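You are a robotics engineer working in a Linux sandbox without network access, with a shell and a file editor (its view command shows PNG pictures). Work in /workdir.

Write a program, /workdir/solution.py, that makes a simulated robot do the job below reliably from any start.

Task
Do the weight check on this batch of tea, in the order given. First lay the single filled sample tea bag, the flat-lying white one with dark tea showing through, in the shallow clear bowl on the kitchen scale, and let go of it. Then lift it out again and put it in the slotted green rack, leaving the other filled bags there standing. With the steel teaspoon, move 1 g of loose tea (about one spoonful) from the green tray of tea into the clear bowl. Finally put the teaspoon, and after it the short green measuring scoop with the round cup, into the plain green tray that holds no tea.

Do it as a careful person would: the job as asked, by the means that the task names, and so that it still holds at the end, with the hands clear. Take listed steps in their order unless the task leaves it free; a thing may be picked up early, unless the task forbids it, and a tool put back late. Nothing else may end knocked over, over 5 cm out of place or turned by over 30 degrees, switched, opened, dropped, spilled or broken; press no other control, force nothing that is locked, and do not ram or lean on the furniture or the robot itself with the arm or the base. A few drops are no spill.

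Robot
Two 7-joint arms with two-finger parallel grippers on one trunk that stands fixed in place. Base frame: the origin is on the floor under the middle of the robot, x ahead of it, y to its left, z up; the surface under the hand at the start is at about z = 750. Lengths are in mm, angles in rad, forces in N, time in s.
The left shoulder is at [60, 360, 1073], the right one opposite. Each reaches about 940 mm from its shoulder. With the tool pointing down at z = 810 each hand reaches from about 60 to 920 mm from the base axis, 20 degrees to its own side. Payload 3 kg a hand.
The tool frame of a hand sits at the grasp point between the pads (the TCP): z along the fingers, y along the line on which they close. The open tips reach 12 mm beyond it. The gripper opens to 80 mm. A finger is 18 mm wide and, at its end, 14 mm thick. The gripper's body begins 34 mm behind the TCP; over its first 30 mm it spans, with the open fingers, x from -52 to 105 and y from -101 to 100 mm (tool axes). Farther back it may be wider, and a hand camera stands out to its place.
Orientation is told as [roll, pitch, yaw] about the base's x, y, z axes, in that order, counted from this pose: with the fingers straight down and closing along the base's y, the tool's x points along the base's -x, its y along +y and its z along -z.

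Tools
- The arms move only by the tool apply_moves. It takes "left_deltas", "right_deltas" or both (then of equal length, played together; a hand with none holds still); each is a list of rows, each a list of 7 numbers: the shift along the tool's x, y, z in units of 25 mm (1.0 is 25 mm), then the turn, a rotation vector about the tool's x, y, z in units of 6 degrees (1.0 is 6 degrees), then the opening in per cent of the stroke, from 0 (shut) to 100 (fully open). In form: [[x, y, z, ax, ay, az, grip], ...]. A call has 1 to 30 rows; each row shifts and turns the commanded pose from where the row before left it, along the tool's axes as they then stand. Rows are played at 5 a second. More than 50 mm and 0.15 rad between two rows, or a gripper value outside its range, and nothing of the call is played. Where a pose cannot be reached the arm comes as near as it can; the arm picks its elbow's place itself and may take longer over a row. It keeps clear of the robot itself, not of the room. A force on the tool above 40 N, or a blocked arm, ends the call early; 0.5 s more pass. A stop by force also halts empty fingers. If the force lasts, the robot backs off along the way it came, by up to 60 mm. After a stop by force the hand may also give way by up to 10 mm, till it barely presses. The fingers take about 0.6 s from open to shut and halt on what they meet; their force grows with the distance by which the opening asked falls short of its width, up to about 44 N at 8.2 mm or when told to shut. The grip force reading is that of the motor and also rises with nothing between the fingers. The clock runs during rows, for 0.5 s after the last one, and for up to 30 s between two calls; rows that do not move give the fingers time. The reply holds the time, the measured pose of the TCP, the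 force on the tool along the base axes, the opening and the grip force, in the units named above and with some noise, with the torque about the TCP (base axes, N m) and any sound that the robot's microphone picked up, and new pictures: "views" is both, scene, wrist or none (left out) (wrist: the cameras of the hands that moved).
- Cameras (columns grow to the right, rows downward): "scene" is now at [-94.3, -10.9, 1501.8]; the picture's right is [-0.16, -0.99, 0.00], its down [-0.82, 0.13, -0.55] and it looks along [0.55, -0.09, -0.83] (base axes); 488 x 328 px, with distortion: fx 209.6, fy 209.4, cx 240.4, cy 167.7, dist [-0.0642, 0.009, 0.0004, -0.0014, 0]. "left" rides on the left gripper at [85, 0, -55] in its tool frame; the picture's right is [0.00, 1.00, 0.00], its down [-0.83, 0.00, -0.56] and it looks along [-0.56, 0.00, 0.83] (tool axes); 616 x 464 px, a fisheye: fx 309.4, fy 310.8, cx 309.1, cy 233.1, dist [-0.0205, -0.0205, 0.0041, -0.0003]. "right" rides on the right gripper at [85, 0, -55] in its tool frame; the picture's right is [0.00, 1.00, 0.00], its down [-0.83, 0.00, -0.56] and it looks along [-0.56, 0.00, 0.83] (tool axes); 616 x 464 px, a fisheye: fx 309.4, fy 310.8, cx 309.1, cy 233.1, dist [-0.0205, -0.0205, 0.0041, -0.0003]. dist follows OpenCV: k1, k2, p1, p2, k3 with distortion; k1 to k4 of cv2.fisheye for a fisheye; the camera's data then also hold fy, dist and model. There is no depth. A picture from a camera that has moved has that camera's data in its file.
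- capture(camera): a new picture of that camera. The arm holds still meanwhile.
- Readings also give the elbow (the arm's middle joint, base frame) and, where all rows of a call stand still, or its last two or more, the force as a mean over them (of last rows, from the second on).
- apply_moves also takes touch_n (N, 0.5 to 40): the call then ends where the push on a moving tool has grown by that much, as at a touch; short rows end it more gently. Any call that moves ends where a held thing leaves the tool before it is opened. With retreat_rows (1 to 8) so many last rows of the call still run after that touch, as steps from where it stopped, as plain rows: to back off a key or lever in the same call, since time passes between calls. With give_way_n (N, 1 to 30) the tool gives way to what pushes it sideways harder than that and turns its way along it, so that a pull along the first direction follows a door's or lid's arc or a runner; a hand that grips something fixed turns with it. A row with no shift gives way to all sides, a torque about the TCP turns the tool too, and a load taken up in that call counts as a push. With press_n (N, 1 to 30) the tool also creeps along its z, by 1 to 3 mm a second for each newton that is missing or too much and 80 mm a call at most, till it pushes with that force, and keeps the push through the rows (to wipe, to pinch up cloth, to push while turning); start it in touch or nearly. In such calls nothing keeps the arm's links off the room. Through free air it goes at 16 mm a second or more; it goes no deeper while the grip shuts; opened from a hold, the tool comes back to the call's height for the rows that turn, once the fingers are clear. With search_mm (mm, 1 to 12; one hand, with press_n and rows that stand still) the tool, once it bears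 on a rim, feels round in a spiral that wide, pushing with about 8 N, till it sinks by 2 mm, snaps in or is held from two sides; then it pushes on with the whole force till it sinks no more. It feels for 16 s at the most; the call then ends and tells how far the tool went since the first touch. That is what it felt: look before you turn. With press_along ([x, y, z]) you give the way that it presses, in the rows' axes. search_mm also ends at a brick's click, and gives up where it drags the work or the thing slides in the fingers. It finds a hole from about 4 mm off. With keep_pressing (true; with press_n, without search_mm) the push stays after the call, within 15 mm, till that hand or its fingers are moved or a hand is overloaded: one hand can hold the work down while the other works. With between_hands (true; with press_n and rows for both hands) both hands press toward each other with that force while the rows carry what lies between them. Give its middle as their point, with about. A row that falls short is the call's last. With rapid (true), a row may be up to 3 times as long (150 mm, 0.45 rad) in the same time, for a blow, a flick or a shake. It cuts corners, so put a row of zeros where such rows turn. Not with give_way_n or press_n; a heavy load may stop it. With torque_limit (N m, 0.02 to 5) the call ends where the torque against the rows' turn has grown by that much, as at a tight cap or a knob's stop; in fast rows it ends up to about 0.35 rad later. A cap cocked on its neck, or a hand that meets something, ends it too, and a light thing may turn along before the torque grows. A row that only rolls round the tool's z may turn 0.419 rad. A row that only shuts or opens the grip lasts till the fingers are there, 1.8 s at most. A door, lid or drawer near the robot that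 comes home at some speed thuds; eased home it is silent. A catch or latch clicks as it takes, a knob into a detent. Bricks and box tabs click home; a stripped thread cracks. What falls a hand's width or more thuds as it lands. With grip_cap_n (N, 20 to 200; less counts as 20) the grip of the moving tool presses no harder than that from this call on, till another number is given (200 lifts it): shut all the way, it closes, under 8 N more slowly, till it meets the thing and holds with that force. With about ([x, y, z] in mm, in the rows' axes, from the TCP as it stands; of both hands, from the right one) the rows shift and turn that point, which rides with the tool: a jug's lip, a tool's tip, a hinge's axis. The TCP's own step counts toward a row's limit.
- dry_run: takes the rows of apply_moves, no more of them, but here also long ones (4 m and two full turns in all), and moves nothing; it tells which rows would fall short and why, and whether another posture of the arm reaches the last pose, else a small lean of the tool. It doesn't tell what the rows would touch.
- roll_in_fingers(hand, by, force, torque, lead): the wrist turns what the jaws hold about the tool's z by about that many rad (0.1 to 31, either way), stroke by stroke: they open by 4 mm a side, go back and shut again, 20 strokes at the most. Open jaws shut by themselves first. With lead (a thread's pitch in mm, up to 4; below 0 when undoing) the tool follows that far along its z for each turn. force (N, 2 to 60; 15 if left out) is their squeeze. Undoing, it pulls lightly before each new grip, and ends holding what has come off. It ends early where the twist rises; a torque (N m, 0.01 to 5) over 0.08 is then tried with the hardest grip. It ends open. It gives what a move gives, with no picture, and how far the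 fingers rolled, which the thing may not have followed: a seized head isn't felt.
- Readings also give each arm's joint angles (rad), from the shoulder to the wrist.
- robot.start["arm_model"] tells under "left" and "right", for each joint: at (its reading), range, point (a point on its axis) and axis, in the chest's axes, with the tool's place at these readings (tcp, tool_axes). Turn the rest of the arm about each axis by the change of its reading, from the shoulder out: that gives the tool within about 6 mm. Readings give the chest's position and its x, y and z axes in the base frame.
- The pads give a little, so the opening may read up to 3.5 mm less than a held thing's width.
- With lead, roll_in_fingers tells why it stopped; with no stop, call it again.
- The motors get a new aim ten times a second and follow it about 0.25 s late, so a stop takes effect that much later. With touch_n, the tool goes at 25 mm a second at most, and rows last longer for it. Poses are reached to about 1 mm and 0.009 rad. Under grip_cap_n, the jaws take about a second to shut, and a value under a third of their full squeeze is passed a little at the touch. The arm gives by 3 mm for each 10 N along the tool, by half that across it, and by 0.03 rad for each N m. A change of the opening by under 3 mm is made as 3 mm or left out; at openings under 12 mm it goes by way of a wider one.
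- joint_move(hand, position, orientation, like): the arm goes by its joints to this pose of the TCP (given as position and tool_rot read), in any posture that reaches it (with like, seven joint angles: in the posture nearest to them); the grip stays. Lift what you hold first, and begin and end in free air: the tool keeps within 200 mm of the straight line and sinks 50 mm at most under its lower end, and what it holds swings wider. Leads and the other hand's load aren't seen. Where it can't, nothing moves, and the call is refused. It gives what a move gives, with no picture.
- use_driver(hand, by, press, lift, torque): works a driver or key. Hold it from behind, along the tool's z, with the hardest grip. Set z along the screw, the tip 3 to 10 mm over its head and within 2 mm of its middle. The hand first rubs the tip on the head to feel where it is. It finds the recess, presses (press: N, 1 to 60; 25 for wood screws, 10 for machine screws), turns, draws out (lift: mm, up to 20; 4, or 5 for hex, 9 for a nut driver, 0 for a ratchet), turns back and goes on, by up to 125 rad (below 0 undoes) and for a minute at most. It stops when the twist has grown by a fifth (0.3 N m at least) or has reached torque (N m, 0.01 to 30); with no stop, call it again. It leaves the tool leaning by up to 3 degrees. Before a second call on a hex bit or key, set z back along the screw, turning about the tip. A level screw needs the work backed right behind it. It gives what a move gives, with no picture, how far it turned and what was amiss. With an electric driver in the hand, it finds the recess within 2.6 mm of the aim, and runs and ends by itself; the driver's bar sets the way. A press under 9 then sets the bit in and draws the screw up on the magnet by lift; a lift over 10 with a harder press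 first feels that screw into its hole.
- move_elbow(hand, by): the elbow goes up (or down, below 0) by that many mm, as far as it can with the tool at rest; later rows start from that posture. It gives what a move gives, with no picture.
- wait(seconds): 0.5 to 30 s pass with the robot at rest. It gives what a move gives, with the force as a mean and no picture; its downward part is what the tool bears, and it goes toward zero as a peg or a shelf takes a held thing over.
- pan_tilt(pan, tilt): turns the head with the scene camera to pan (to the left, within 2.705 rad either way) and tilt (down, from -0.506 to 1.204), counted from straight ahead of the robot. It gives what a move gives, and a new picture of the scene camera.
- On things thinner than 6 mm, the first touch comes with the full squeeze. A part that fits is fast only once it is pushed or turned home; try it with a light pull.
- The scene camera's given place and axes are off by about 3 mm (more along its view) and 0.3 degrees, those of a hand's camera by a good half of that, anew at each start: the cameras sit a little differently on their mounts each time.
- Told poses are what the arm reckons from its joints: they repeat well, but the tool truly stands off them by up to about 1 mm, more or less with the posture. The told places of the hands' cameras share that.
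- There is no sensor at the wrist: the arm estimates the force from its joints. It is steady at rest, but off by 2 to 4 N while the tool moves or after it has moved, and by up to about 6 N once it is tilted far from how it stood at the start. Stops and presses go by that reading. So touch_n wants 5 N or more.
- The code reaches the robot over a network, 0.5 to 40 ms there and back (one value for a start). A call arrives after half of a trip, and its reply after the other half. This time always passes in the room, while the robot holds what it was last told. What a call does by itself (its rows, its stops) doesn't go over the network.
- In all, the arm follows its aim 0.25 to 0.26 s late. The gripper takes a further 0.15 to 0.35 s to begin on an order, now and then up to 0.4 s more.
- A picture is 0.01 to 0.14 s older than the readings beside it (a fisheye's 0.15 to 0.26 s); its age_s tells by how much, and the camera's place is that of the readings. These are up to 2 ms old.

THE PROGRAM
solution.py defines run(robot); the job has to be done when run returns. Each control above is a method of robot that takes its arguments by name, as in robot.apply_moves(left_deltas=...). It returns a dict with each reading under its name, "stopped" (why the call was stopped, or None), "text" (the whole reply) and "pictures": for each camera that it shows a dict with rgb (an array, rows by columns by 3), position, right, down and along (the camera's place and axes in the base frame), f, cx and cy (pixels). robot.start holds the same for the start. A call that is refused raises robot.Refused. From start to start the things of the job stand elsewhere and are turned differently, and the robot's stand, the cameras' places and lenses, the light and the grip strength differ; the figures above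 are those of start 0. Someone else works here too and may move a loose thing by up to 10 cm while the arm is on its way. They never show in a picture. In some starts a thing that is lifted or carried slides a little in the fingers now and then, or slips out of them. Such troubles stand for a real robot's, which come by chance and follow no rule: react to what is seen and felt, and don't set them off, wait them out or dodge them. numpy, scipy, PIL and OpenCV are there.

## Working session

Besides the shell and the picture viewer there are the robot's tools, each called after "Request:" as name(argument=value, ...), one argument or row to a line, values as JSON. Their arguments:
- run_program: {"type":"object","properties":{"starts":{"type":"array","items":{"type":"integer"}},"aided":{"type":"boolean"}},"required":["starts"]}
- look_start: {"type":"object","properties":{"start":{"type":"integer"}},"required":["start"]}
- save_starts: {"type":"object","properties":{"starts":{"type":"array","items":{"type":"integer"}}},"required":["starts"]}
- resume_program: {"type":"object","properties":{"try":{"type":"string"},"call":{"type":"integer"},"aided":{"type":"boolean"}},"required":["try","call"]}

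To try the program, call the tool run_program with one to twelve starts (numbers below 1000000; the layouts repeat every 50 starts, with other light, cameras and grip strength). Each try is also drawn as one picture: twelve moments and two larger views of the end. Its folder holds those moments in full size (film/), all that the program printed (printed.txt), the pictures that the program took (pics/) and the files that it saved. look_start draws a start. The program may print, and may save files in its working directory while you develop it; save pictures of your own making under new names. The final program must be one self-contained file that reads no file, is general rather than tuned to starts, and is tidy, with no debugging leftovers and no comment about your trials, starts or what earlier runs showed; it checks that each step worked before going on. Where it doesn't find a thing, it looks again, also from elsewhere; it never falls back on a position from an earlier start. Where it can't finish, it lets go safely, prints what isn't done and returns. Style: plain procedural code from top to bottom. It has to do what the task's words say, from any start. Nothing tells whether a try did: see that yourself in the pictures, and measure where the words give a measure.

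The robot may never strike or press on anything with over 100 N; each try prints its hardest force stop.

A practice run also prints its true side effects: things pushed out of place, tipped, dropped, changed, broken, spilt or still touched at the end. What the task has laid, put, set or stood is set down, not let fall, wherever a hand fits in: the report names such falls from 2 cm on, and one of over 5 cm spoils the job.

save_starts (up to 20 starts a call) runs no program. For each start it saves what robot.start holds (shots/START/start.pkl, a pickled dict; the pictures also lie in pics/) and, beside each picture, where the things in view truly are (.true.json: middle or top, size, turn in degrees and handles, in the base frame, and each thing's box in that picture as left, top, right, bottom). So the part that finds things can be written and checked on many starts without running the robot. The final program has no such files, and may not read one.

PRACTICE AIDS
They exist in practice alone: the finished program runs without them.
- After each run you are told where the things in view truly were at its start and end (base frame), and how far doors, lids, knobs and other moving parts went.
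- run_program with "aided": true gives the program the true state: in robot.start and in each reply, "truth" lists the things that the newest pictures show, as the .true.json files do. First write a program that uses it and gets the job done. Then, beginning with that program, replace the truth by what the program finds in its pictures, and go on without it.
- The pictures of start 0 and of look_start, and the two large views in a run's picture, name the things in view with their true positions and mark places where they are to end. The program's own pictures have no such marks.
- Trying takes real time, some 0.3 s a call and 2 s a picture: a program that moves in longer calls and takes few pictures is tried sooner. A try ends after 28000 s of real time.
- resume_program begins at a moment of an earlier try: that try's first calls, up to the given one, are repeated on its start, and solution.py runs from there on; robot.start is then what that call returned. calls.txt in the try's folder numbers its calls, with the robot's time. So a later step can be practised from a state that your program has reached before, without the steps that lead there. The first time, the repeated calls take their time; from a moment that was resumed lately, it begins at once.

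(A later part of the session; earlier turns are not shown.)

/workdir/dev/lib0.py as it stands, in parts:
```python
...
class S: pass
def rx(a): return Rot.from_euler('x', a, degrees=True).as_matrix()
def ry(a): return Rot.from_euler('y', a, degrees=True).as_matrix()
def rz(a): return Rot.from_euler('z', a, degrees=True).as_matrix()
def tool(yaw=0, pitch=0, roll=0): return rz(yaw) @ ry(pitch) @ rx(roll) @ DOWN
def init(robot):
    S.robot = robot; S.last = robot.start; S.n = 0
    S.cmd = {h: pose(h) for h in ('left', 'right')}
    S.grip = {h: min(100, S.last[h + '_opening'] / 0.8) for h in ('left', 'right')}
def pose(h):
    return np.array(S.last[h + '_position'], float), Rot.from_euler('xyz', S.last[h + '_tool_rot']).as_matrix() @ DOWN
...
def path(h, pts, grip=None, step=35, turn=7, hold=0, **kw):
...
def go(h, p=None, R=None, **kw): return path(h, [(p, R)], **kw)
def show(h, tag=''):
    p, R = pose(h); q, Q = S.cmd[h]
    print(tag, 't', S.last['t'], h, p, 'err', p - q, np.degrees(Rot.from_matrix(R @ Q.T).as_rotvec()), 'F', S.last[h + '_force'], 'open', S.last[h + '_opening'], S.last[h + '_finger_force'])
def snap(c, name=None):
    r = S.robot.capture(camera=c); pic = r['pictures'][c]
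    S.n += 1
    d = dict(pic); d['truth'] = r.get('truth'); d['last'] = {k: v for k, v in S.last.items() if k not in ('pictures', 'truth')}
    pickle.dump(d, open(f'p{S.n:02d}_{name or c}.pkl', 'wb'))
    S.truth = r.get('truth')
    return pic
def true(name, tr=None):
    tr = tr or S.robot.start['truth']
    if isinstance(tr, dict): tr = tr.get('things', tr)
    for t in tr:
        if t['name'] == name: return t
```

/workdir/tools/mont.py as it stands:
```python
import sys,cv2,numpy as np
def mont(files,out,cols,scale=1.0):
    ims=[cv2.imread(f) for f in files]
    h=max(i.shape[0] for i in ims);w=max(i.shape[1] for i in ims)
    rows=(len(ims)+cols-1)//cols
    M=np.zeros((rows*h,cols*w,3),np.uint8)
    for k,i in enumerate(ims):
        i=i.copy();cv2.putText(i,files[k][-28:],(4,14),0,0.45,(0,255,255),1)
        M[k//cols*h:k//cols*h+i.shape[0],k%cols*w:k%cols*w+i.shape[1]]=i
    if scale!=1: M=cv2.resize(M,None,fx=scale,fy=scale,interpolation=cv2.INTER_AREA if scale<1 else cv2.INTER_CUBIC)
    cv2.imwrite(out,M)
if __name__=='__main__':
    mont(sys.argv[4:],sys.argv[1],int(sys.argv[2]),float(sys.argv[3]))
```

Request:
run_program(
  starts=[0],
  aided=true,
)

```text
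start 0: the program ran to its end; ended at 33 s after 27 calls; force stops 0; side effects: none; picture: runs/002_start0/film.png
truly, at the start (base frame, mm): sample tea bag middle [540.0, 117.0, 757.0], turned -90.0 degrees; weighing bowl middle [679.0, -264.0, 801.0], turned -90.0 degrees; slotted rack middle [751.0, 315.0, 781.0], turned -90.0 degrees; teaspoon middle [469.0, -115.0, 757.0], turned -93.0 degrees; tea tray middle [752.0, -80.0, 780.0], turned -88.0 degrees; bright green tray middle [741.0, 86.0, 780.0], turned -87.0 degrees; measuring scoop middle [485.0, -246.0, 763.0], turned 167.0 degrees; tare button middle [589.0, -251.0, 772.0], slid to -0.0 (shut 0.0, open 2.0); power button middle [595.0, -231.0, 772.0], slid to -0.0 (shut 0.0, open 2.0); kitchen scale middle [656.0, -258.0, 766.0], turned -105.0 degrees; empty tea bag middle [716.0, -415.0, 797.0]; filled tea bag middle [653.0, 223.0, 825.0], turned -89.0 degrees; pink basket middle [697.0, -412.0, 786.0], turned -91.0 degrees; bag bundle middle [745.0, -414.0, 798.0], turned -91.0 degrees; empty tea bag middle [626.0, -402.0, 756.0]; empty tea bag middle [627.0, -406.0, 758.0]
truly, at the end (base frame, mm): sample tea bag middle [540.0, 117.0, 757.0], turned -90.0 degrees; weighing bowl middle [679.0, -264.0, 801.0], turned -90.0 degrees; slotted rack middle [751.0, 315.0, 781.0], turned -90.0 degrees; teaspoon middle [469.0, -115.0, 757.0], turned -93.0 degrees; tea tray middle [752.0, -80.0, 780.0], turned -88.0 degrees; bright green tray middle [741.0, 86.0, 780.0], turned -87.0 degrees; measuring scoop middle [485.0, -246.0, 763.0], turned 167.0 degrees; tare button middle [589.0, -251.0, 772.0], slid to -0.0 (shut 0.0, open 2.0); power button middle [595.0, -231.0, 772.0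], slid to -0.0 (shut 0.0, open 2.0); kitchen scale middle [656.0, -258.0, 766.0], turned -105.0 degrees; empty tea bag middle [627.0, -406.0, 758.0]; empty tea bag middle [637.0, -416.0, 757.0]; pink basket middle [697.0, -412.0, 786.0], turned -91.0 degrees; empty tea bag middle [716.0, -415.0, 797.0]; bag bundle middle [745.0, -414.0, 798.0], turned -91.0 degrees; filled tea bag middle [653.0, 223.0, 825.0], turned -89.0 degrees
truly, parts that move: tare button slides from 0 (shut) to 2 (open) mm: -0 at the start, -0 to -0 on the way, -0 at the end; power button slides from 0 (shut) to 2 (open) mm: -0 at the start, -0 to -0 on the way, -0 at the end
 'size': [72.0, 16.0, 100.0], 'yaw': -90.0, 'tilt': 93, 'foot_top_z': [746.0, 768.0]}, {'name': 'weighing bowl', 'centre': [679.0, -264.0, 801.0], 'size': [159.0, 159.0, 38.0], 'yaw': -90.0, 'tilt': 0, 'foot_top_z': [782.0, 820.0]}, {'name': 'slotted rack', 'centre': [751.0, 315.0, 781.0], 'size': [302.0, 494.0, 63.0], 'yaw': -90.0, 'tilt': 0, 'foot_top_z': [750.0, 813.0]}, {'name': 'teaspoon', 'centre': [469.0, -115.0, 757.0], 'size': [140.0, 29.0, 14.0], 'yaw': -93.0, 'tilt': 0, 'foot_top_z': [750.0, 764.0], 'handles': [[470.0, -96.
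 t 2.1 right [ 499.5 -114.8  850. ] err [-0.5  0.2  0. ] [-0.1 -0.1 -0.1] F [-1.0, -0.1, 0.9] open 80.1 0.1
t: 2.1
left_position: [583.5, 125.4, 1065.5]
left_tool_rot: [-0.002, -0.002, 0.0]
left_force: [-0.1, -0.1, 0.1]
left_ft_torque: [0.01, 0.04, 0.14]
left_opening: 80.1
left_finger_force: 0.0
left_joint angles: [0.319, 0.082, 0.103, 1.981, -0.009, 1.077, 0.428]
left_elbow: [159.8, 317.8, 1381.0]
right_position: [499.5, -114.8, 850.0]
right_tool_rot: [-0.002, -0.002, -0.002]
right_force: [-1.0, -0.1, 0.9]
right_ft_torque: [-0.02, -0.11, 0.01]
right_opening: 80.1
right_finger_force: 0.1
right_joint angles: [0.333, 0.267, 0.166, 2.388, -0.098, 0.492, 0.581]
right_elbow: [208.1, -293.8, 1356.0]
right joints allow a turn about the tool's z of: [2.269, -4.887]
chest position: [-0.2, -0.1, 1073.0]
chest axes: [[1.0, 0.0, 0.0002], [0.0, 1.0, 0.0001], [-0.0002, -0.0001, 1.0]]
head pan, tilt: [-0.157, 0.986]
 t 3.5 right [ 520.2 -245.7  830.7] err [0.2 0.3 0.7] [0.2 0.  0.1] F [-0.9, -0.4, 1.8] open 80.1 0.1
 t 5.9 right [ 639.9 -254.6  860.3] err [-0.1  0.4  0.3] [0.  0.2 0. ] F [-1.9, -2.4, 1.7] open 80.1 0.0
 t 7.0 right [ 720.3 -263.5  880.4] err [0.3 0.5 0.4] [ 0.1 -0.2  0.2] F [-1.2, -1.3, 1.1] open 80.1 0.1
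 t 8.8 right [740.3 -79.7 859.9] err [ 0.3  0.3 -0.1] [-0.2  0.  -0.1] F [-1.0, -0.9, 0.7] open 80.1 0.1
 t 9.9 right [773.7 -79.3 860.6] err [-26.3   0.7   0.6] [-0.1 -9.   0. ] F [0.0, -1.7, -0.7] open 80.1 0.1
 t 14.5 left [539.5 117.5 849.9] err [-0.5  0.5 -0.1] [-0.1 -0.1 -0. ] F [0.7, -0.4, 1.4] open 80.1 0.0
 t 16.1 left [539.2 280.2 900.2] err [-0.8  0.2  0.2] [-0.2 -0.1 -0.1] F [1.6, 0.8, -1.3] open 80.1 0.1
 t 18.5 left [759.   69.4 919.9] err [-1.  -0.6 -0.1] [ 0.1 -0.1 -0. ] F [-0.7, 0.5, 1.4] open 80.1 0.1
 t 24.0 left [469.   70.3 830. ] err [-1.   0.3  0. ] [-0.2 -0.   0.1] F [-0.1, 1.2, 1.4] open 80.1 0.1
 t 32.8 left [498.9  50.4 950.1] err [-1.1  0.4  0.1] [ 0.1 -0.1 -0.2] F [0.1, 0.0, 0.8] open 80.1 0.1
```

```bash
cd /workdir; ls runs/002_start0 runs/002_start0/pics; cat runs/002_start0/calls.txt | cut -c1-150 | head -8; python3 tools/mont.py view/a.png 3 1 $(ls runs/002_start0/pics/*.png | sed -n '4,9p'); python3 tools/mont.py view/b.png 3 1 $(ls runs/002_start0/pics/*.png | sed -n '10,15p')
```

```text
runs/002_start0:
calls.txt
film
film.png
p01_spoon.pkl
p02_scoop.pkl
p03_scale.pkl
p04_bowl.pkl
p05_tea.pkl
p06_tea2.pkl
p07_bag.pkl
p08_rack.pkl
p09_tray.pkl
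p10_bagside.pkl
p11_otherhand.pkl
p12_scene.pkl
pics
printed.txt
solution.py

runs/002_start0/pics:
000_left.json
000_left.png
000_right.json
000_right.png
000_scene.json
000_scene.png
002_right.json
002_right.png
004_right.json
004_right.png
008_right.json
008_right.png
010_right.json
010_right.png
012_right.json
012_right.png
014_right.json
014_right.png
018_left.json
018_left.png
020_left.json
020_left.png
023_left.json
023_left.png
027_left.json
027_left.png
031_left.json
031_left.png
032_scene.json
032_scene.png
1 2.1 s apply_moves
2 2.2 s capture
3 3.5 s apply_moves
4 3.6 s capture
5 4.5 s apply_moves
6 5.9 s apply_moves
7 5.9 s capture
8 7.0 s apply_moves
```

View /workdir/view/a.png

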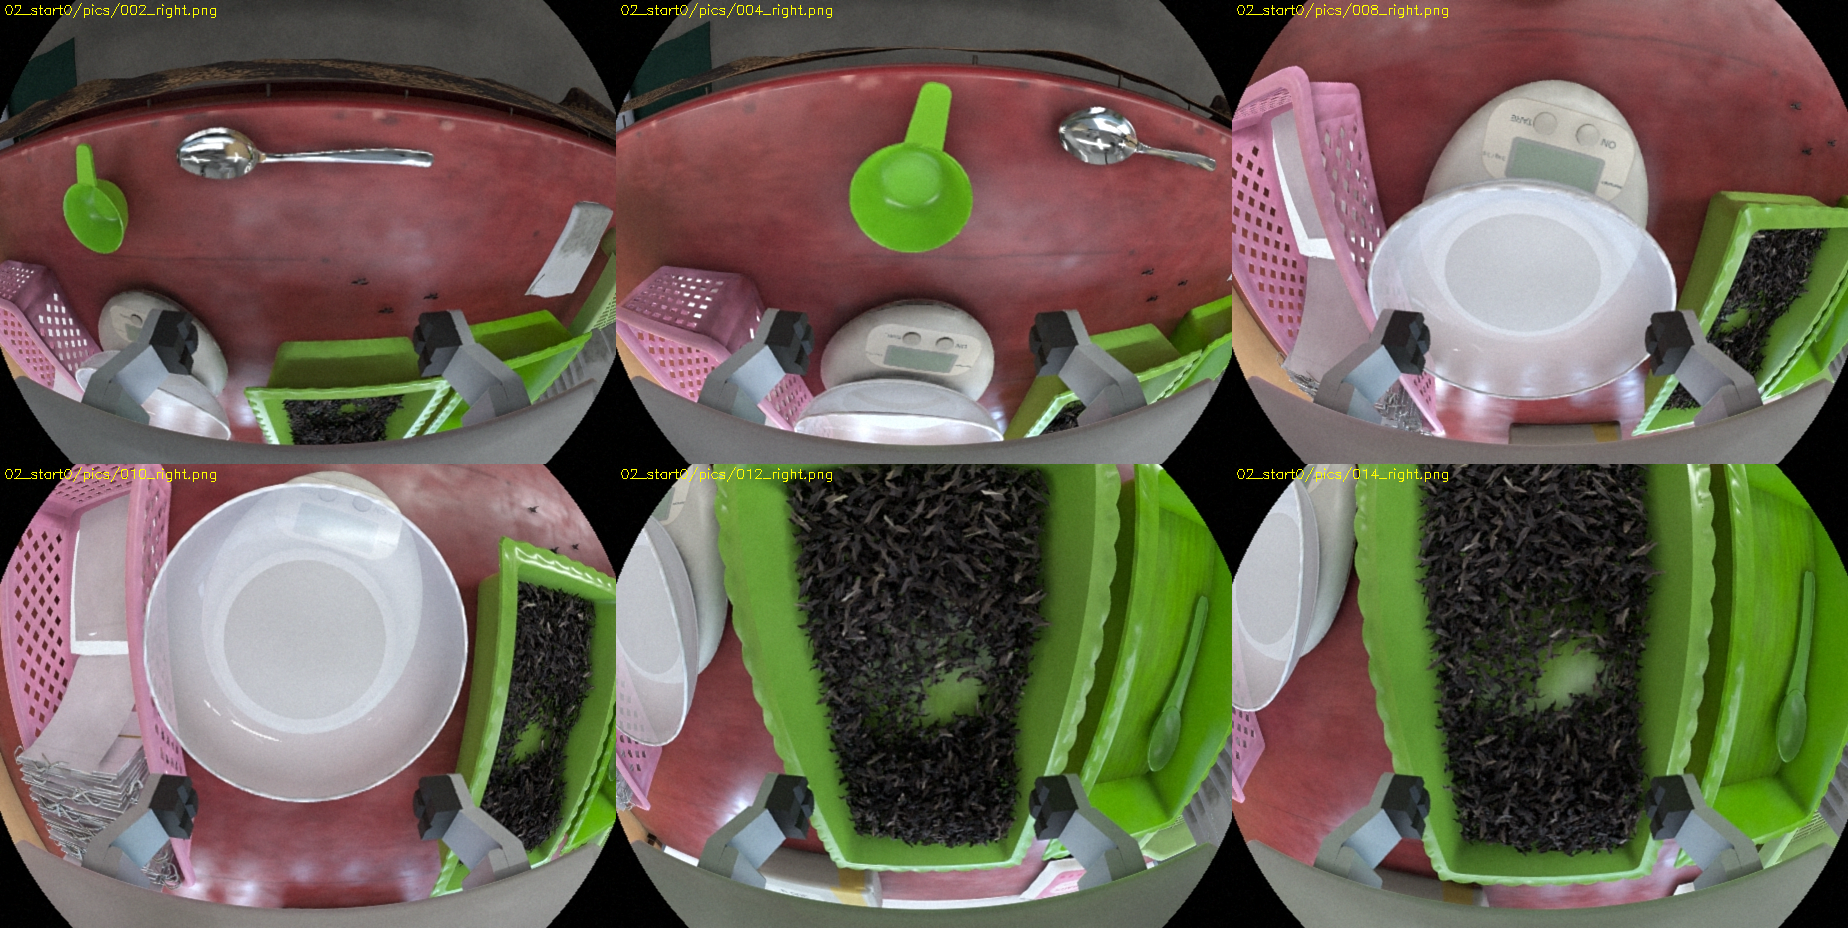

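View /workdir/view/b.png

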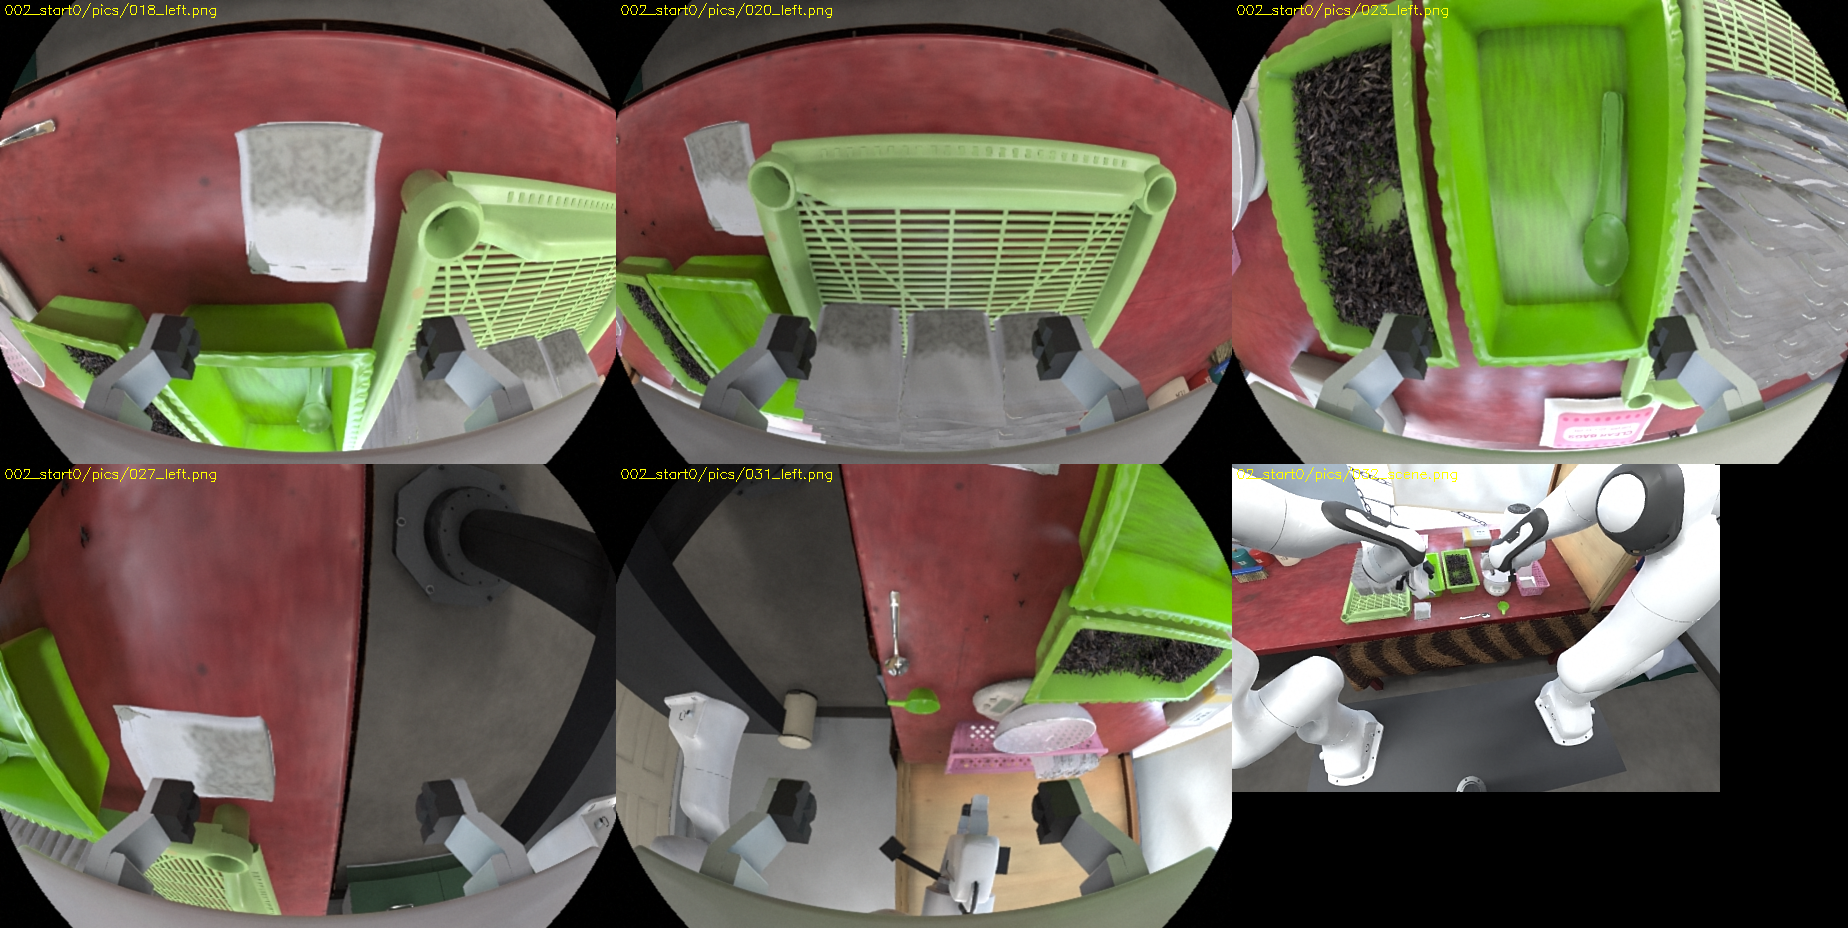

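```bash
cd /workdir; cat >> dev/lib0.py <<'E'
def look_pose(cam_pos, target, up):
    """tool pose whose camera sits at cam_pos, looks at target, with the picture's up along 'up'"""
    a = np.array(target, float) - cam_pos; a /= np.linalg.norm(a)
    d = -np.array(up, float); d -= a * (d @ a); d /= np.linalg.norm(d)
    C = np.array([[0, 1, 0], [-0.8259, 0, -0.5639], [-0.5639, 0, 0.8259]]).T
    R = np.array([np.cross(d, a), d, a]).T @ C.T
    return np.array(cam_pos, float) - R @ [85, 0, -55], R
def slerp_yaw(h, p, y0, y1, pit0, pit1):
    n = int(abs(y1 - y0) // 60) + 1; p0 = S.cmd[h][0]
    return path(h, [(p0 + (np.array(p) - p0) * k / n, tool(y0 + (y1 - y0) * k / n, pit0 + (pit1 - pit0) * k / n)) for k in range(1, n + 1)], turn=8)
E
cat > dev/e2.py <<'E'
def run(robot):
    init(robot)
    go('right', [500, -130, 1000], tool(0)); show('right')
    p, R = look_pose(np.array([500, 170, 1060.]), [500, -130, 1060], [0, 0, -1])
    go('left', [500, 200, 1050]); go('left', None, tool(-90))
    go('left', p, R); show('left'); snap('left', 'grip_side')
    go('right', None, tool(90)); show('right'); snap('left', 'grip_front')
    go('right', None, None, grip=0); go('right', None, None, hold=3); show('right'); snap('left', 'grip_front_shut'); snap('right', 'shut')
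    go('right', None, None, grip=30); go('right', None, None, hold=3); show('right'); snap('right', 'g30')
    sp = true('teaspoon'); c = np.array(sp['centre']); a = np.radians(sp['yaw']); u = np.array([np.cos(a), np.sin(a), 0])
    g = c - 45 * u; g[2] = 750 + 16
    yaw = sp['yaw'] + 180
    go('left', [480, 330, 1000]); 
    R = tool(yaw, 30)
    go('right', g + [0, 0, 40], R); show('right'); snap('right', 'pre')
    go('right', g - [0, 0, 5], R, touch_n=6, step=10); show('right', 'touch'); snap('right', 'down')
    p, _ = pose('right'); go('right', p + [0, 0, 1.5], R); show('right')
    go('right', None, None, grip=0); go('right', None, None, hold=3); show('right', 'shut'); snap('right', 'gripped')
    go('right', g + [0, 0, 150], R); show('right', 'lift'); snap('right', 'lifted')
    print(true('teaspoon', S.truth))
    slerp_yaw('right', [520, -88, 900], yaw, 182, 30, 30); show('right'); snap('right', 'carry'); print(true('teaspoon', S.truth))
    p, R = look_pose(np.array([560, 90, 905.]), [560, -88, 900], [0, 0, -1])
    go('left', p + [0, 150, 0], R); go('left', p, R); show('left'); snap('left', 'spoon_side')
E
cat dev/lib0.py dev/e2.py > solution.py
```

```text
(no output)
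```

Request:
run_program(
  starts=[0],
  aided=true,
)

```text
start 0: the program ran to its end; ended at 35 s after 30 calls; force stops 0; side effects: teaspoon is still touched; picture: runs/003_start0/film.png
truly, at the start (base frame, mm): sample tea bag middle [540.0, 117.0, 757.0], turned -90.0 degrees; weighing bowl middle [679.0, -264.0, 801.0], turned -90.0 degrees; slotted rack middle [751.0, 315.0, 781.0], turned -90.0 degrees; teaspoon middle [469.0, -115.0, 757.0], turned -93.0 degrees; tea tray middle [752.0, -80.0, 780.0], turned -88.0 degrees; bright green tray middle [741.0, 86.0, 780.0], turned -87.0 degrees; measuring scoop middle [485.0, -246.0, 763.0], turned 167.0 degrees; tare button middle [589.0, -251.0, 772.0], slid to -0.0 (shut 0.0, open 2.0); power button middle [595.0, -231.0, 772.0], slid to -0.0 (shut 0.0, open 2.0); kitchen scale middle [656.0, -258.0, 766.0], turned -105.0 degrees; empty tea bag middle [716.0, -415.0, 797.0]; filled tea bag middle [653.0, 223.0, 825.0], turned -89.0 degrees; pink basket middle [697.0, -412.0, 786.0], turned -91.0 degrees; bag bundle middle [745.0, -414.0, 798.0], turned -91.0 degrees; empty tea bag middle [626.0, -402.0, 756.0]; empty tea bag middle [627.0, -406.0, 758.0]
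truly, at the end (base frame, mm): sample tea bag middle [540.0, 117.0, 757.0], turned -90.0 degrees; weighing bowl middle [679.0, -264.0, 801.0], turned -90.0 degrees; slotted rack middle [751.0, 315.0, 781.0], turned -90.0 degrees; teaspoon middle [566.0, -99.0, 888.0], turned 2.0 degrees; tea tray middle [752.0, -80.0, 780.0], turned -88.0 degrees; bright green tray middle [741.0, 86.0, 780.0], turned -87.0 degrees; measuring scoop middle [485.0, -246.0, 763.0], turned 167.0 degrees; power button middle [595.0, -231.0, 772.0], slid to -0.0 (shut 0.0, open 2.0); tare button middle [589.0, -251.0, 772.0], slid to -0.0 (shut 0.0, open 2.0); kitchen scale middle [656.0, -258.0, 766.0], turned -105.0 degrees; filled tea bag middle [653.0, 223.0, 825.0], turned -89.0 degrees; filled tea bag middle [673.0, 224.0, 825.0], turned -90.0 degrees; filled tea bag middle [690.0, 223.0, 824.0], turned -89.0 degrees; green spoon middle [750.0, 125.0, 762.0], turned 0.0 degrees; filled tea bag middle [707.0, 222.0, 826.0], turned -90.0 degrees; filled tea bag middle [728.0, 223.0, 825.0], turned -91.0 degrees
truly, parts that move: tare button slides from 0 (shut) to 2 (open) mm: -0 at the start, -0 to -0 on the way, -0 at the end; power button slides from 0 (shut) to 2 (open) mm: -0 at the start, -0 to -0 on the way, -0 at the end
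 t 1.8 right [ 499.5 -129.9  999.3] err [-0.5  0.1 -0.7] [-0.1 -0.1 -0.1] F [-1.5, 0.0, 0.5] open 80.1 0.1
 t 8.4 left [ 500.5   76.  1099.9] err [ 0.5 -0.6  0.7] [-0.  -0.3  0. ] F [-2.0, 0.4, 0.8] open 80.1 0.3
 t 11.6 right [ 500.2 -129.8 1000. ] err [0.2 0.2 0. ] [ 0.   0.2 -0.1] F [-1.2, -2.7, 0.1] open 80.1 0.1
 t 14.3 right [ 500.2 -129.8 1000. ] err [0.2 0.2 0. ] [ 0.   0.2 -0.2] F [-1.2, -2.6, 0.1] open 0.0 34.0
 t 16.9 right [ 500.2 -129.8 1000. ] err [0.2 0.2 0. ] [ 0.   0.2 -0.2] F [-1.1, -2.6, 0.1] open 30.1 0.0
 t 20.9 right [471.6 -70.3 806. ] err [ 0.2 -0.2  0. ] [ 0.2 -0.  -0.3] F [0.4, -1.4, -1.4] open 30.1 0.1
STOP stopped in row 5 (right hand): the force on the tool changed by as much as was asked; the commanded pose now lies on the row's line, as far along as the tool got
touch t 23.5 right [471.8 -69.3 765.4] err [0. 0. 0.] [0. 0. 0.] F [0.2, -1.1, 1.5] open 30.1 0.1
 t 24.3 right [472.  -70.  766.6] err [ 0.2 -0.7 -0.3] [ 0.3 -0.  -0.2] F [0.6, -0.2, 0.3] open 30.1 0.0
shut t 26.8 right [471.9 -69.9 766.7] err [ 0.1 -0.6 -0.2] [ 0.3 -0.   0.3] F [-0.2, -0.5, 0.2] open 7.3 43.6
lift t 28.4 right [470.8 -71.2 915.7] err [-0.6 -1.1 -0.3] [ 0.  -0.1 -0. ] F [0.9, -0.7, -2.2] open 7.3 43.7
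{'name': 'teaspoon', 'centre': [468.0, -116.0, 906.0], 'size': [140.0, 29.0, 14.0], 'yaw': -93.0, 'tilt': 3, 'foot_top_z': [898.0, 915.0], 'handles': [[469.0, -97.0, 906.0]]}
 t 31.4 right [519.2 -89.3 899.8] err [-0.8 -1.3 -0.2] [ 0.  -0.2 -0. ] F [-1.1, 0.4, 0.7] open 7.3 43.1
{'name': 'teaspoon', 'centre': [564.0, -88.0, 890.0], 'size': [140.0, 29.0, 14.0], 'yaw': 2.0, 'tilt': 3, 'foot_top_z': [882.0, 898.0], 'handles': [[545.0, -89.0, 890.0]]}
 t 34.7 left [563.7   9.8 942.3] err [ 3.7 14.2  0.7] [ 0.4  0.2 -1.5] F [0.3, 28.2, 1.8] open 79.8 0.0
```

```bash
cd /workdir; python3 tools/mont.py view/a.png 3 1 $(ls runs/003_start0/pics/*.png | sed -n '4,9p'); python3 tools/mont.py view/b.png 3 1 $(ls runs/003_start0/pics/*.png | sed -n '10,15p')
```

```text
(no output)
```

View /workdir/view/a.png

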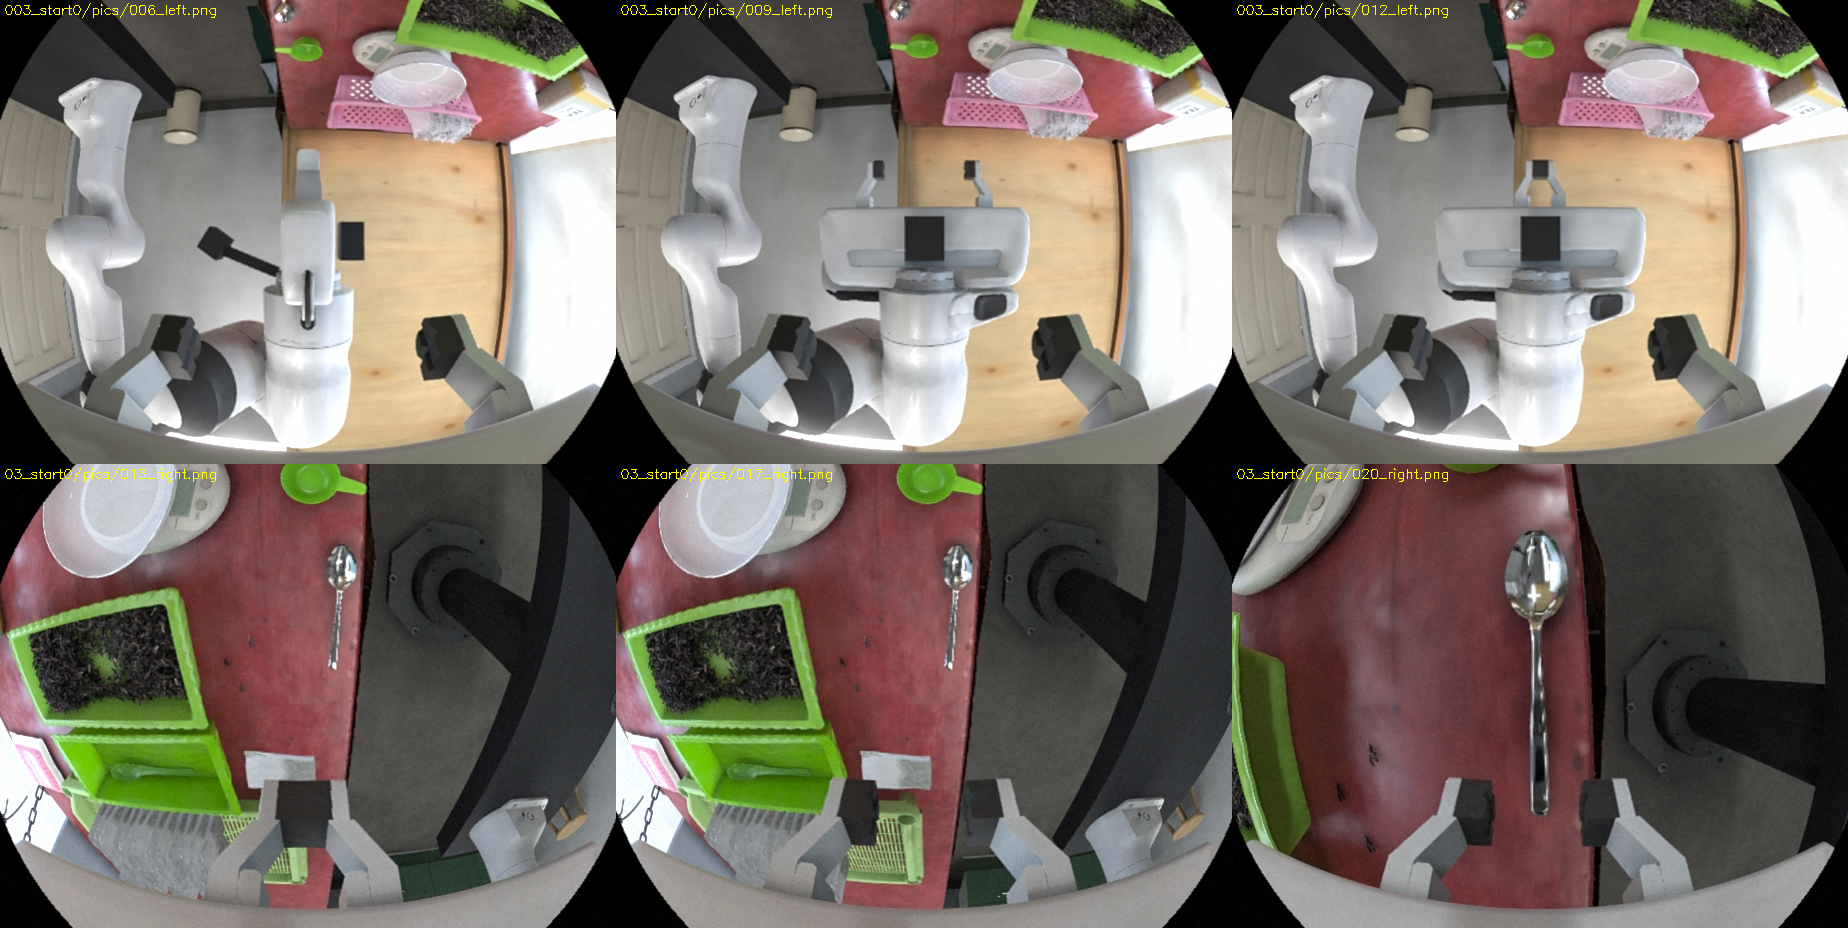

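View /workdir/view/b.png

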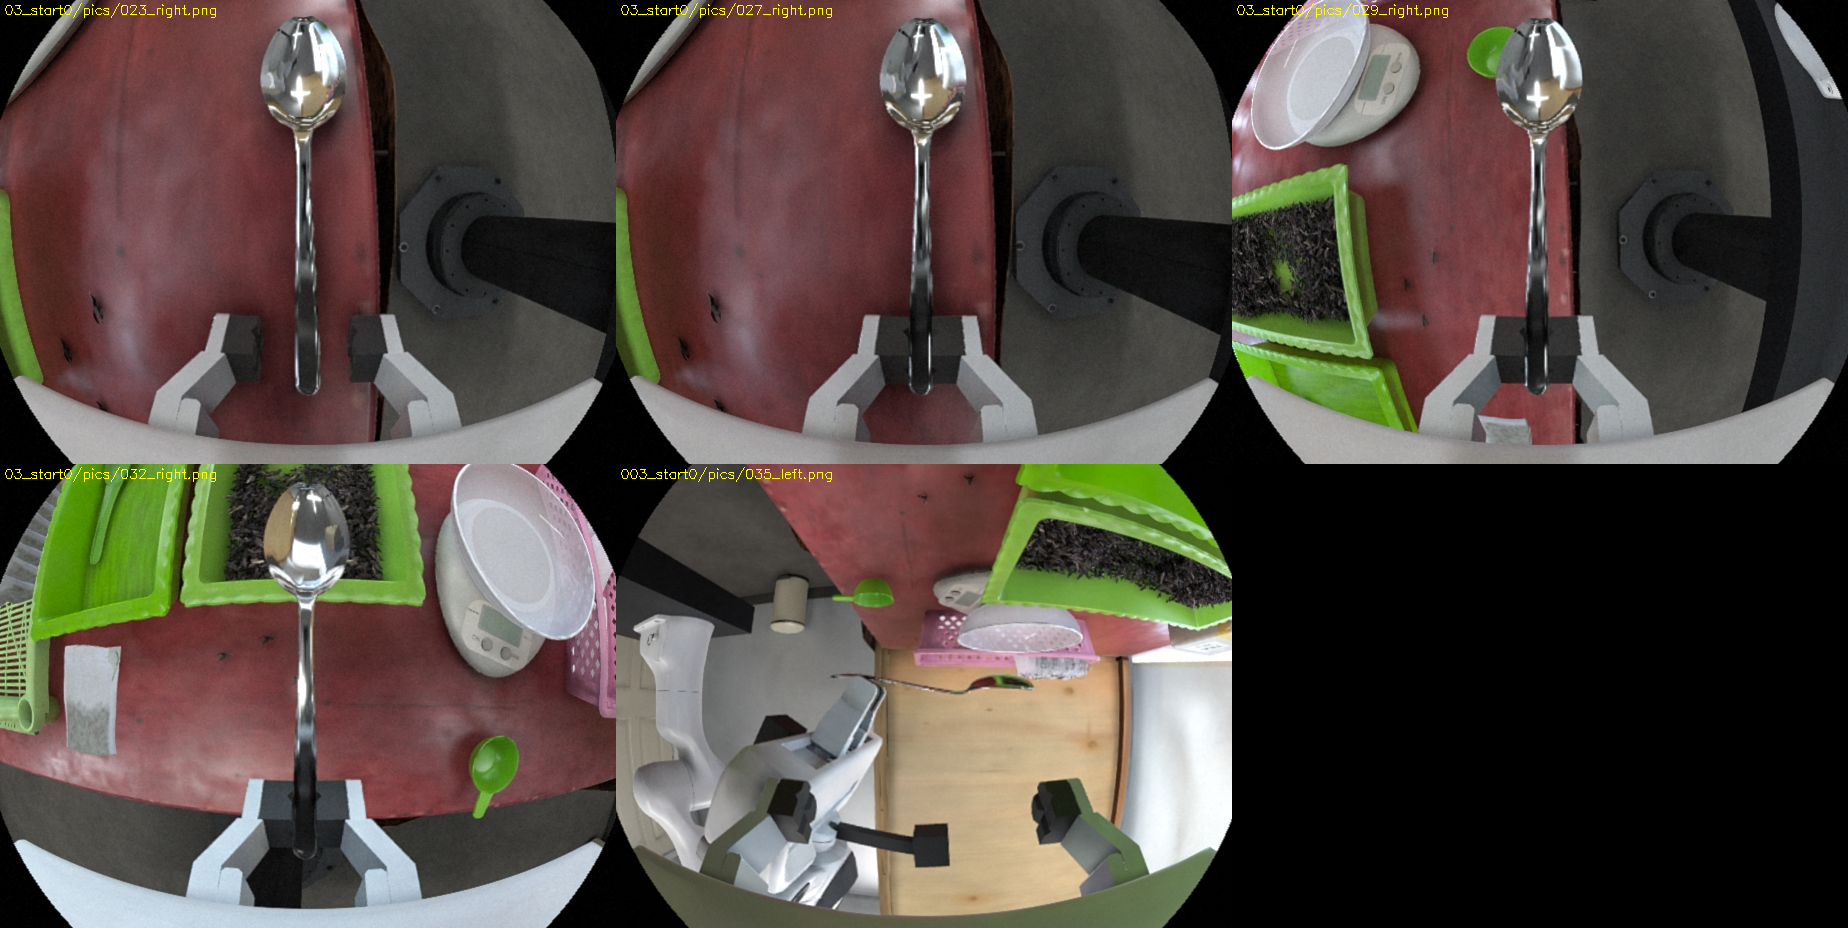

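```bash
cd /workdir; tail -8 runs/003_start0/calls.txt; cat > tools/cam.py <<'E'
import numpy as np, cv2, pickle, json
def load(f):
    if f.endswith('.pkl'): return pickle.load(open(f,'rb'))
    d=json.load(open(f[:-4]+'.json')); d={k:(np.array(v) if isinstance(v,list) else v) for k,v in d.items()}
    d['rgb']=cv2.imread(f)[:,:,::-1].copy(); return d
def project(pic,P):
    P=np.asarray(P,float); v=(P-pic['position'])@np.array([pic['right'],pic['down'],pic['along']]).T
    k=pic['dist']
    if pic['model']=='fisheye':
        r=np.hypot(v[...,0],v[...,1])+1e-9; t=np.arctan2(r,v[...,2]); t2=t*t
        s=t*(1+t2*(k[0]+t2*(k[1]+t2*(k[2]+t2*k[3]))))/r
        x,y=v[...,0]*s,v[...,1]*s
    else:
        a,b=v[...,0]/v[...,2],v[...,1]/v[...,2]; r2=a*a+b*b; s=1+r2*(k[0]+r2*(k[1]+r2*k[4]))
        x=a*s+2*k[2]*a*b+k[3]*(r2+2*a*a); y=b*s+k[2]*(r2+2*b*b)+2*k[3]*a*b
    return np.stack([pic['f']*x+pic['cx'],pic['fy']*y+pic['cy']],-1)
def rays(pic,uv):
    uv=np.asarray(uv,float); x=(uv[...,0]-pic['cx'])/pic['f']; y=(uv[...,1]-pic['cy'])/pic['fy']; k=pic['dist']
    rd=np.hypot(x,y)+1e-9; t=rd.copy()
    for _ in range(8):
        t2=t*t; t=rd/(1+t2*(k[0]+t2*(k[1]+t2*(k[2]+t2*k[3]))))
    v=np.stack([x/rd*np.sin(t),y/rd*np.sin(t),np.cos(t)],-1)
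    return v@np.array([pic['right'],pic['down'],pic['along']])
def plane_view(pic,o,u,v,w,h,res):
    """picture of plane through o; columns along u, rows along v, centred"""
    a=(np.arange(int(w/res))*res-w/2); b=(np.arange(int(h/res))*res-h/2)
    P=np.array(o,float)+a[None,:,None]*np.array(u,float)+b[:,None,None]*np.array(v,float)
    m=project(pic,P).astype(np.float32)
    return cv2.remap(pic['rgb'],m[...,0],m[...,1],cv2.INTER_CUBIC)
def grid(im,w,h,res,step=10,o=(0,0),sg=(1,1)):
    im=im.copy();ov=im.copy()
    for a in np.arange(-(w//2//step)*step,w/2,step):
        c=int((a+w/2)/res); cv2.line(ov,(c,0),(c,im.shape[0]),(0,255,255) if a%50==0 else (0,0,255),1)
        if a%(2*step)==0: cv2.putText(im,str(int(o[0]+sg[0]*a)),(c-10,12),0,0.35,(255,255,0),1);cv2.putText(ov,str(int(o[0]+sg[0]*a)),(c-10,12),0,0.35,(255,255,0),1)
    for b in np.arange(-(h//2//step)*step,h/2,step):
        c=int((b+h/2)/res); cv2.line(ov,(0,c),(im.shape[1],c),(0,255,255) if b%50==0 else (0,0,255),1)
        if b%(2*step)==0: cv2.putText(im,str(int(o[1]+sg[1]*b)),(0,c+4),0,0.35,(255,255,0),1);cv2.putText(ov,str(int(o[1]+sg[1]*b)),(0,c+4),0,0.35,(255,255,0),1)
    return cv2.addWeighted(im,0.75,ov,0.25,0)
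def save(f,im): cv2.imwrite(f,np.ascontiguousarray(im[:,:,::-1]))
E
cat > /tmp/a.py <<'E'
import sys; sys.path.insert(0,'tools')
from cam import *
r='runs/003_start0/'
a=load(r+'p01_grip_side.pkl'); b=load(r+'p02_grip_front.pkl'); c=load(r+'p11_spoon_side.pkl')
A=grid(plane_view(a,[499.5,-130,1100],[-1,0,0],[0,0,-1],300,280,.45),300,280,.45,o=(0,100),sg=(1,-1))
B=grid(plane_view(b,[500.2,-130,1100],[1,0,0],[0,0,-1],300,280,.45),300,280,.45,o=(0,100),sg=(1,-1))
C=grid(plane_view(c,[566,-99,890],[1,0,0],[0,0,-1],200,60,.15),200,60,.15,o=(0,890),sg=(1,-1),step=5)
save('view/a.png',np.vstack([np.hstack([A,B]),C[:,:1332]]))
E
python3 /tmp/a.py
```

```text
23 26.8 s capture
24 28.4 s apply_moves
25 28.4 s capture
26 31.4 s apply_moves
27 31.4 s capture
28 33.1 s apply_moves
29 34.7 s apply_moves
30 34.7 s capture
```

View /workdir/view/a.png

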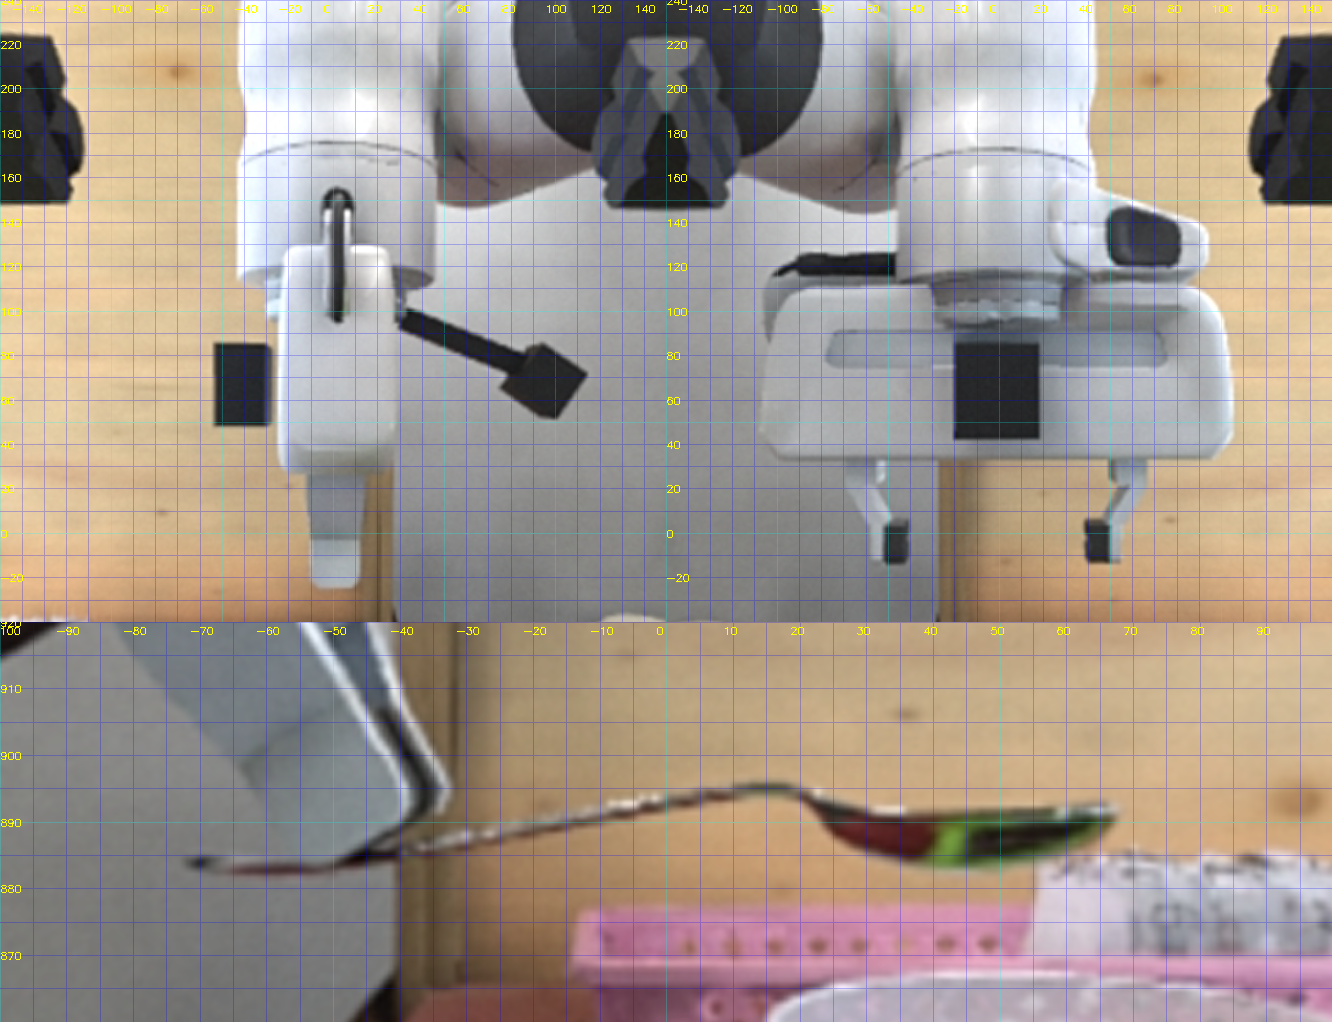

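```bash
cd /workdir; cat >> dev/lib0.py <<'E'
T = 20
def spoon_pose(tip, yaw, incl, roll=0):
    Rs = rz(yaw) @ ry(incl) @ rx(roll)
    return np.array(tip, float) - Rs @ [85, 0, -6], Rs @ tool(180, T)
def spath(pts, **kw):
    return path('right', [spoon_pose(*p) for p in pts], **kw)
E
cat > dev/e3.py <<'E'
def run(robot):
    init(robot)
    go('left', [450, 330, 1050])
    sp = true('teaspoon'); c = np.array(sp['centre']); a = np.radians(sp['yaw']); u = np.array([np.cos(a), np.sin(a), 0])
    g = c - 15 * u; g[2] = 750 + 16
    yaw = sp['yaw'] + 180
    R = tool(yaw, T)
    go('right', g + [0, 0, 60], R, grip=30); show('right')
    go('right', g + [0, 0, 10], R)
    go('right', g - [0, 0, 6], R, touch_n=6, step=10); show('right', 'touch')
    p, _ = pose('right'); go('right', p + [0, 0, 1.5], R); show('right')
    go('right', None, None, grip=0); go('right', None, None, hold=3); show('right', 'shut')
    go('right', g + [0, 0, 120], R); show('right', 'lift'); snap('right', 'lifted')
    print(true('teaspoon', S.truth))
    slerp_yaw('right', [560, -82, 880], yaw, 182, T, T); show('right')
    spath([([690, -82, 840], 2, 25), ([690, -82, 790], 2, 25)]); snap('right', 'over'); print(true('tea tray', S.truth), true('teaspoon', S.truth))
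    spath([([695, -82, 758], 2, 25)], step=5); show('right', 'in'); snap('right', 'in')
    spath([([735, -81, 760], 2, 18)], step=5); show('right', 'fw'); snap('right', 'fw')
    spath([([740, -81, 790], 2, 0)], step=5, turn=3); show('right', 'up'); 
    spath([([740, -81, 850], 2, 0)], step=10); show('right', 'up'); snap('right', 'up'); print(S.truth)
    spath([([690, -264, 850], 2, 0), ([690, -264, 825], 2, 0)], step=12); show('right', 'bowl'); snap('right', 'bowl0')
    for a in (20, 35, 50):
        spath([([685, -264, 805], 2, a)], step=8, turn=3, hold=3); show('right', 'pour'); snap('right', 'pour%d' % a)
    spath([([640, -264, 870], 2, 0)]); snap('right', 'after'); print(S.last['text'])
    spath([([740, -264, 870], 2, 0)]); snap('right', 'after2')
E
cat dev/lib0.py dev/e3.py > solution.py
```

```text
(no output)
```

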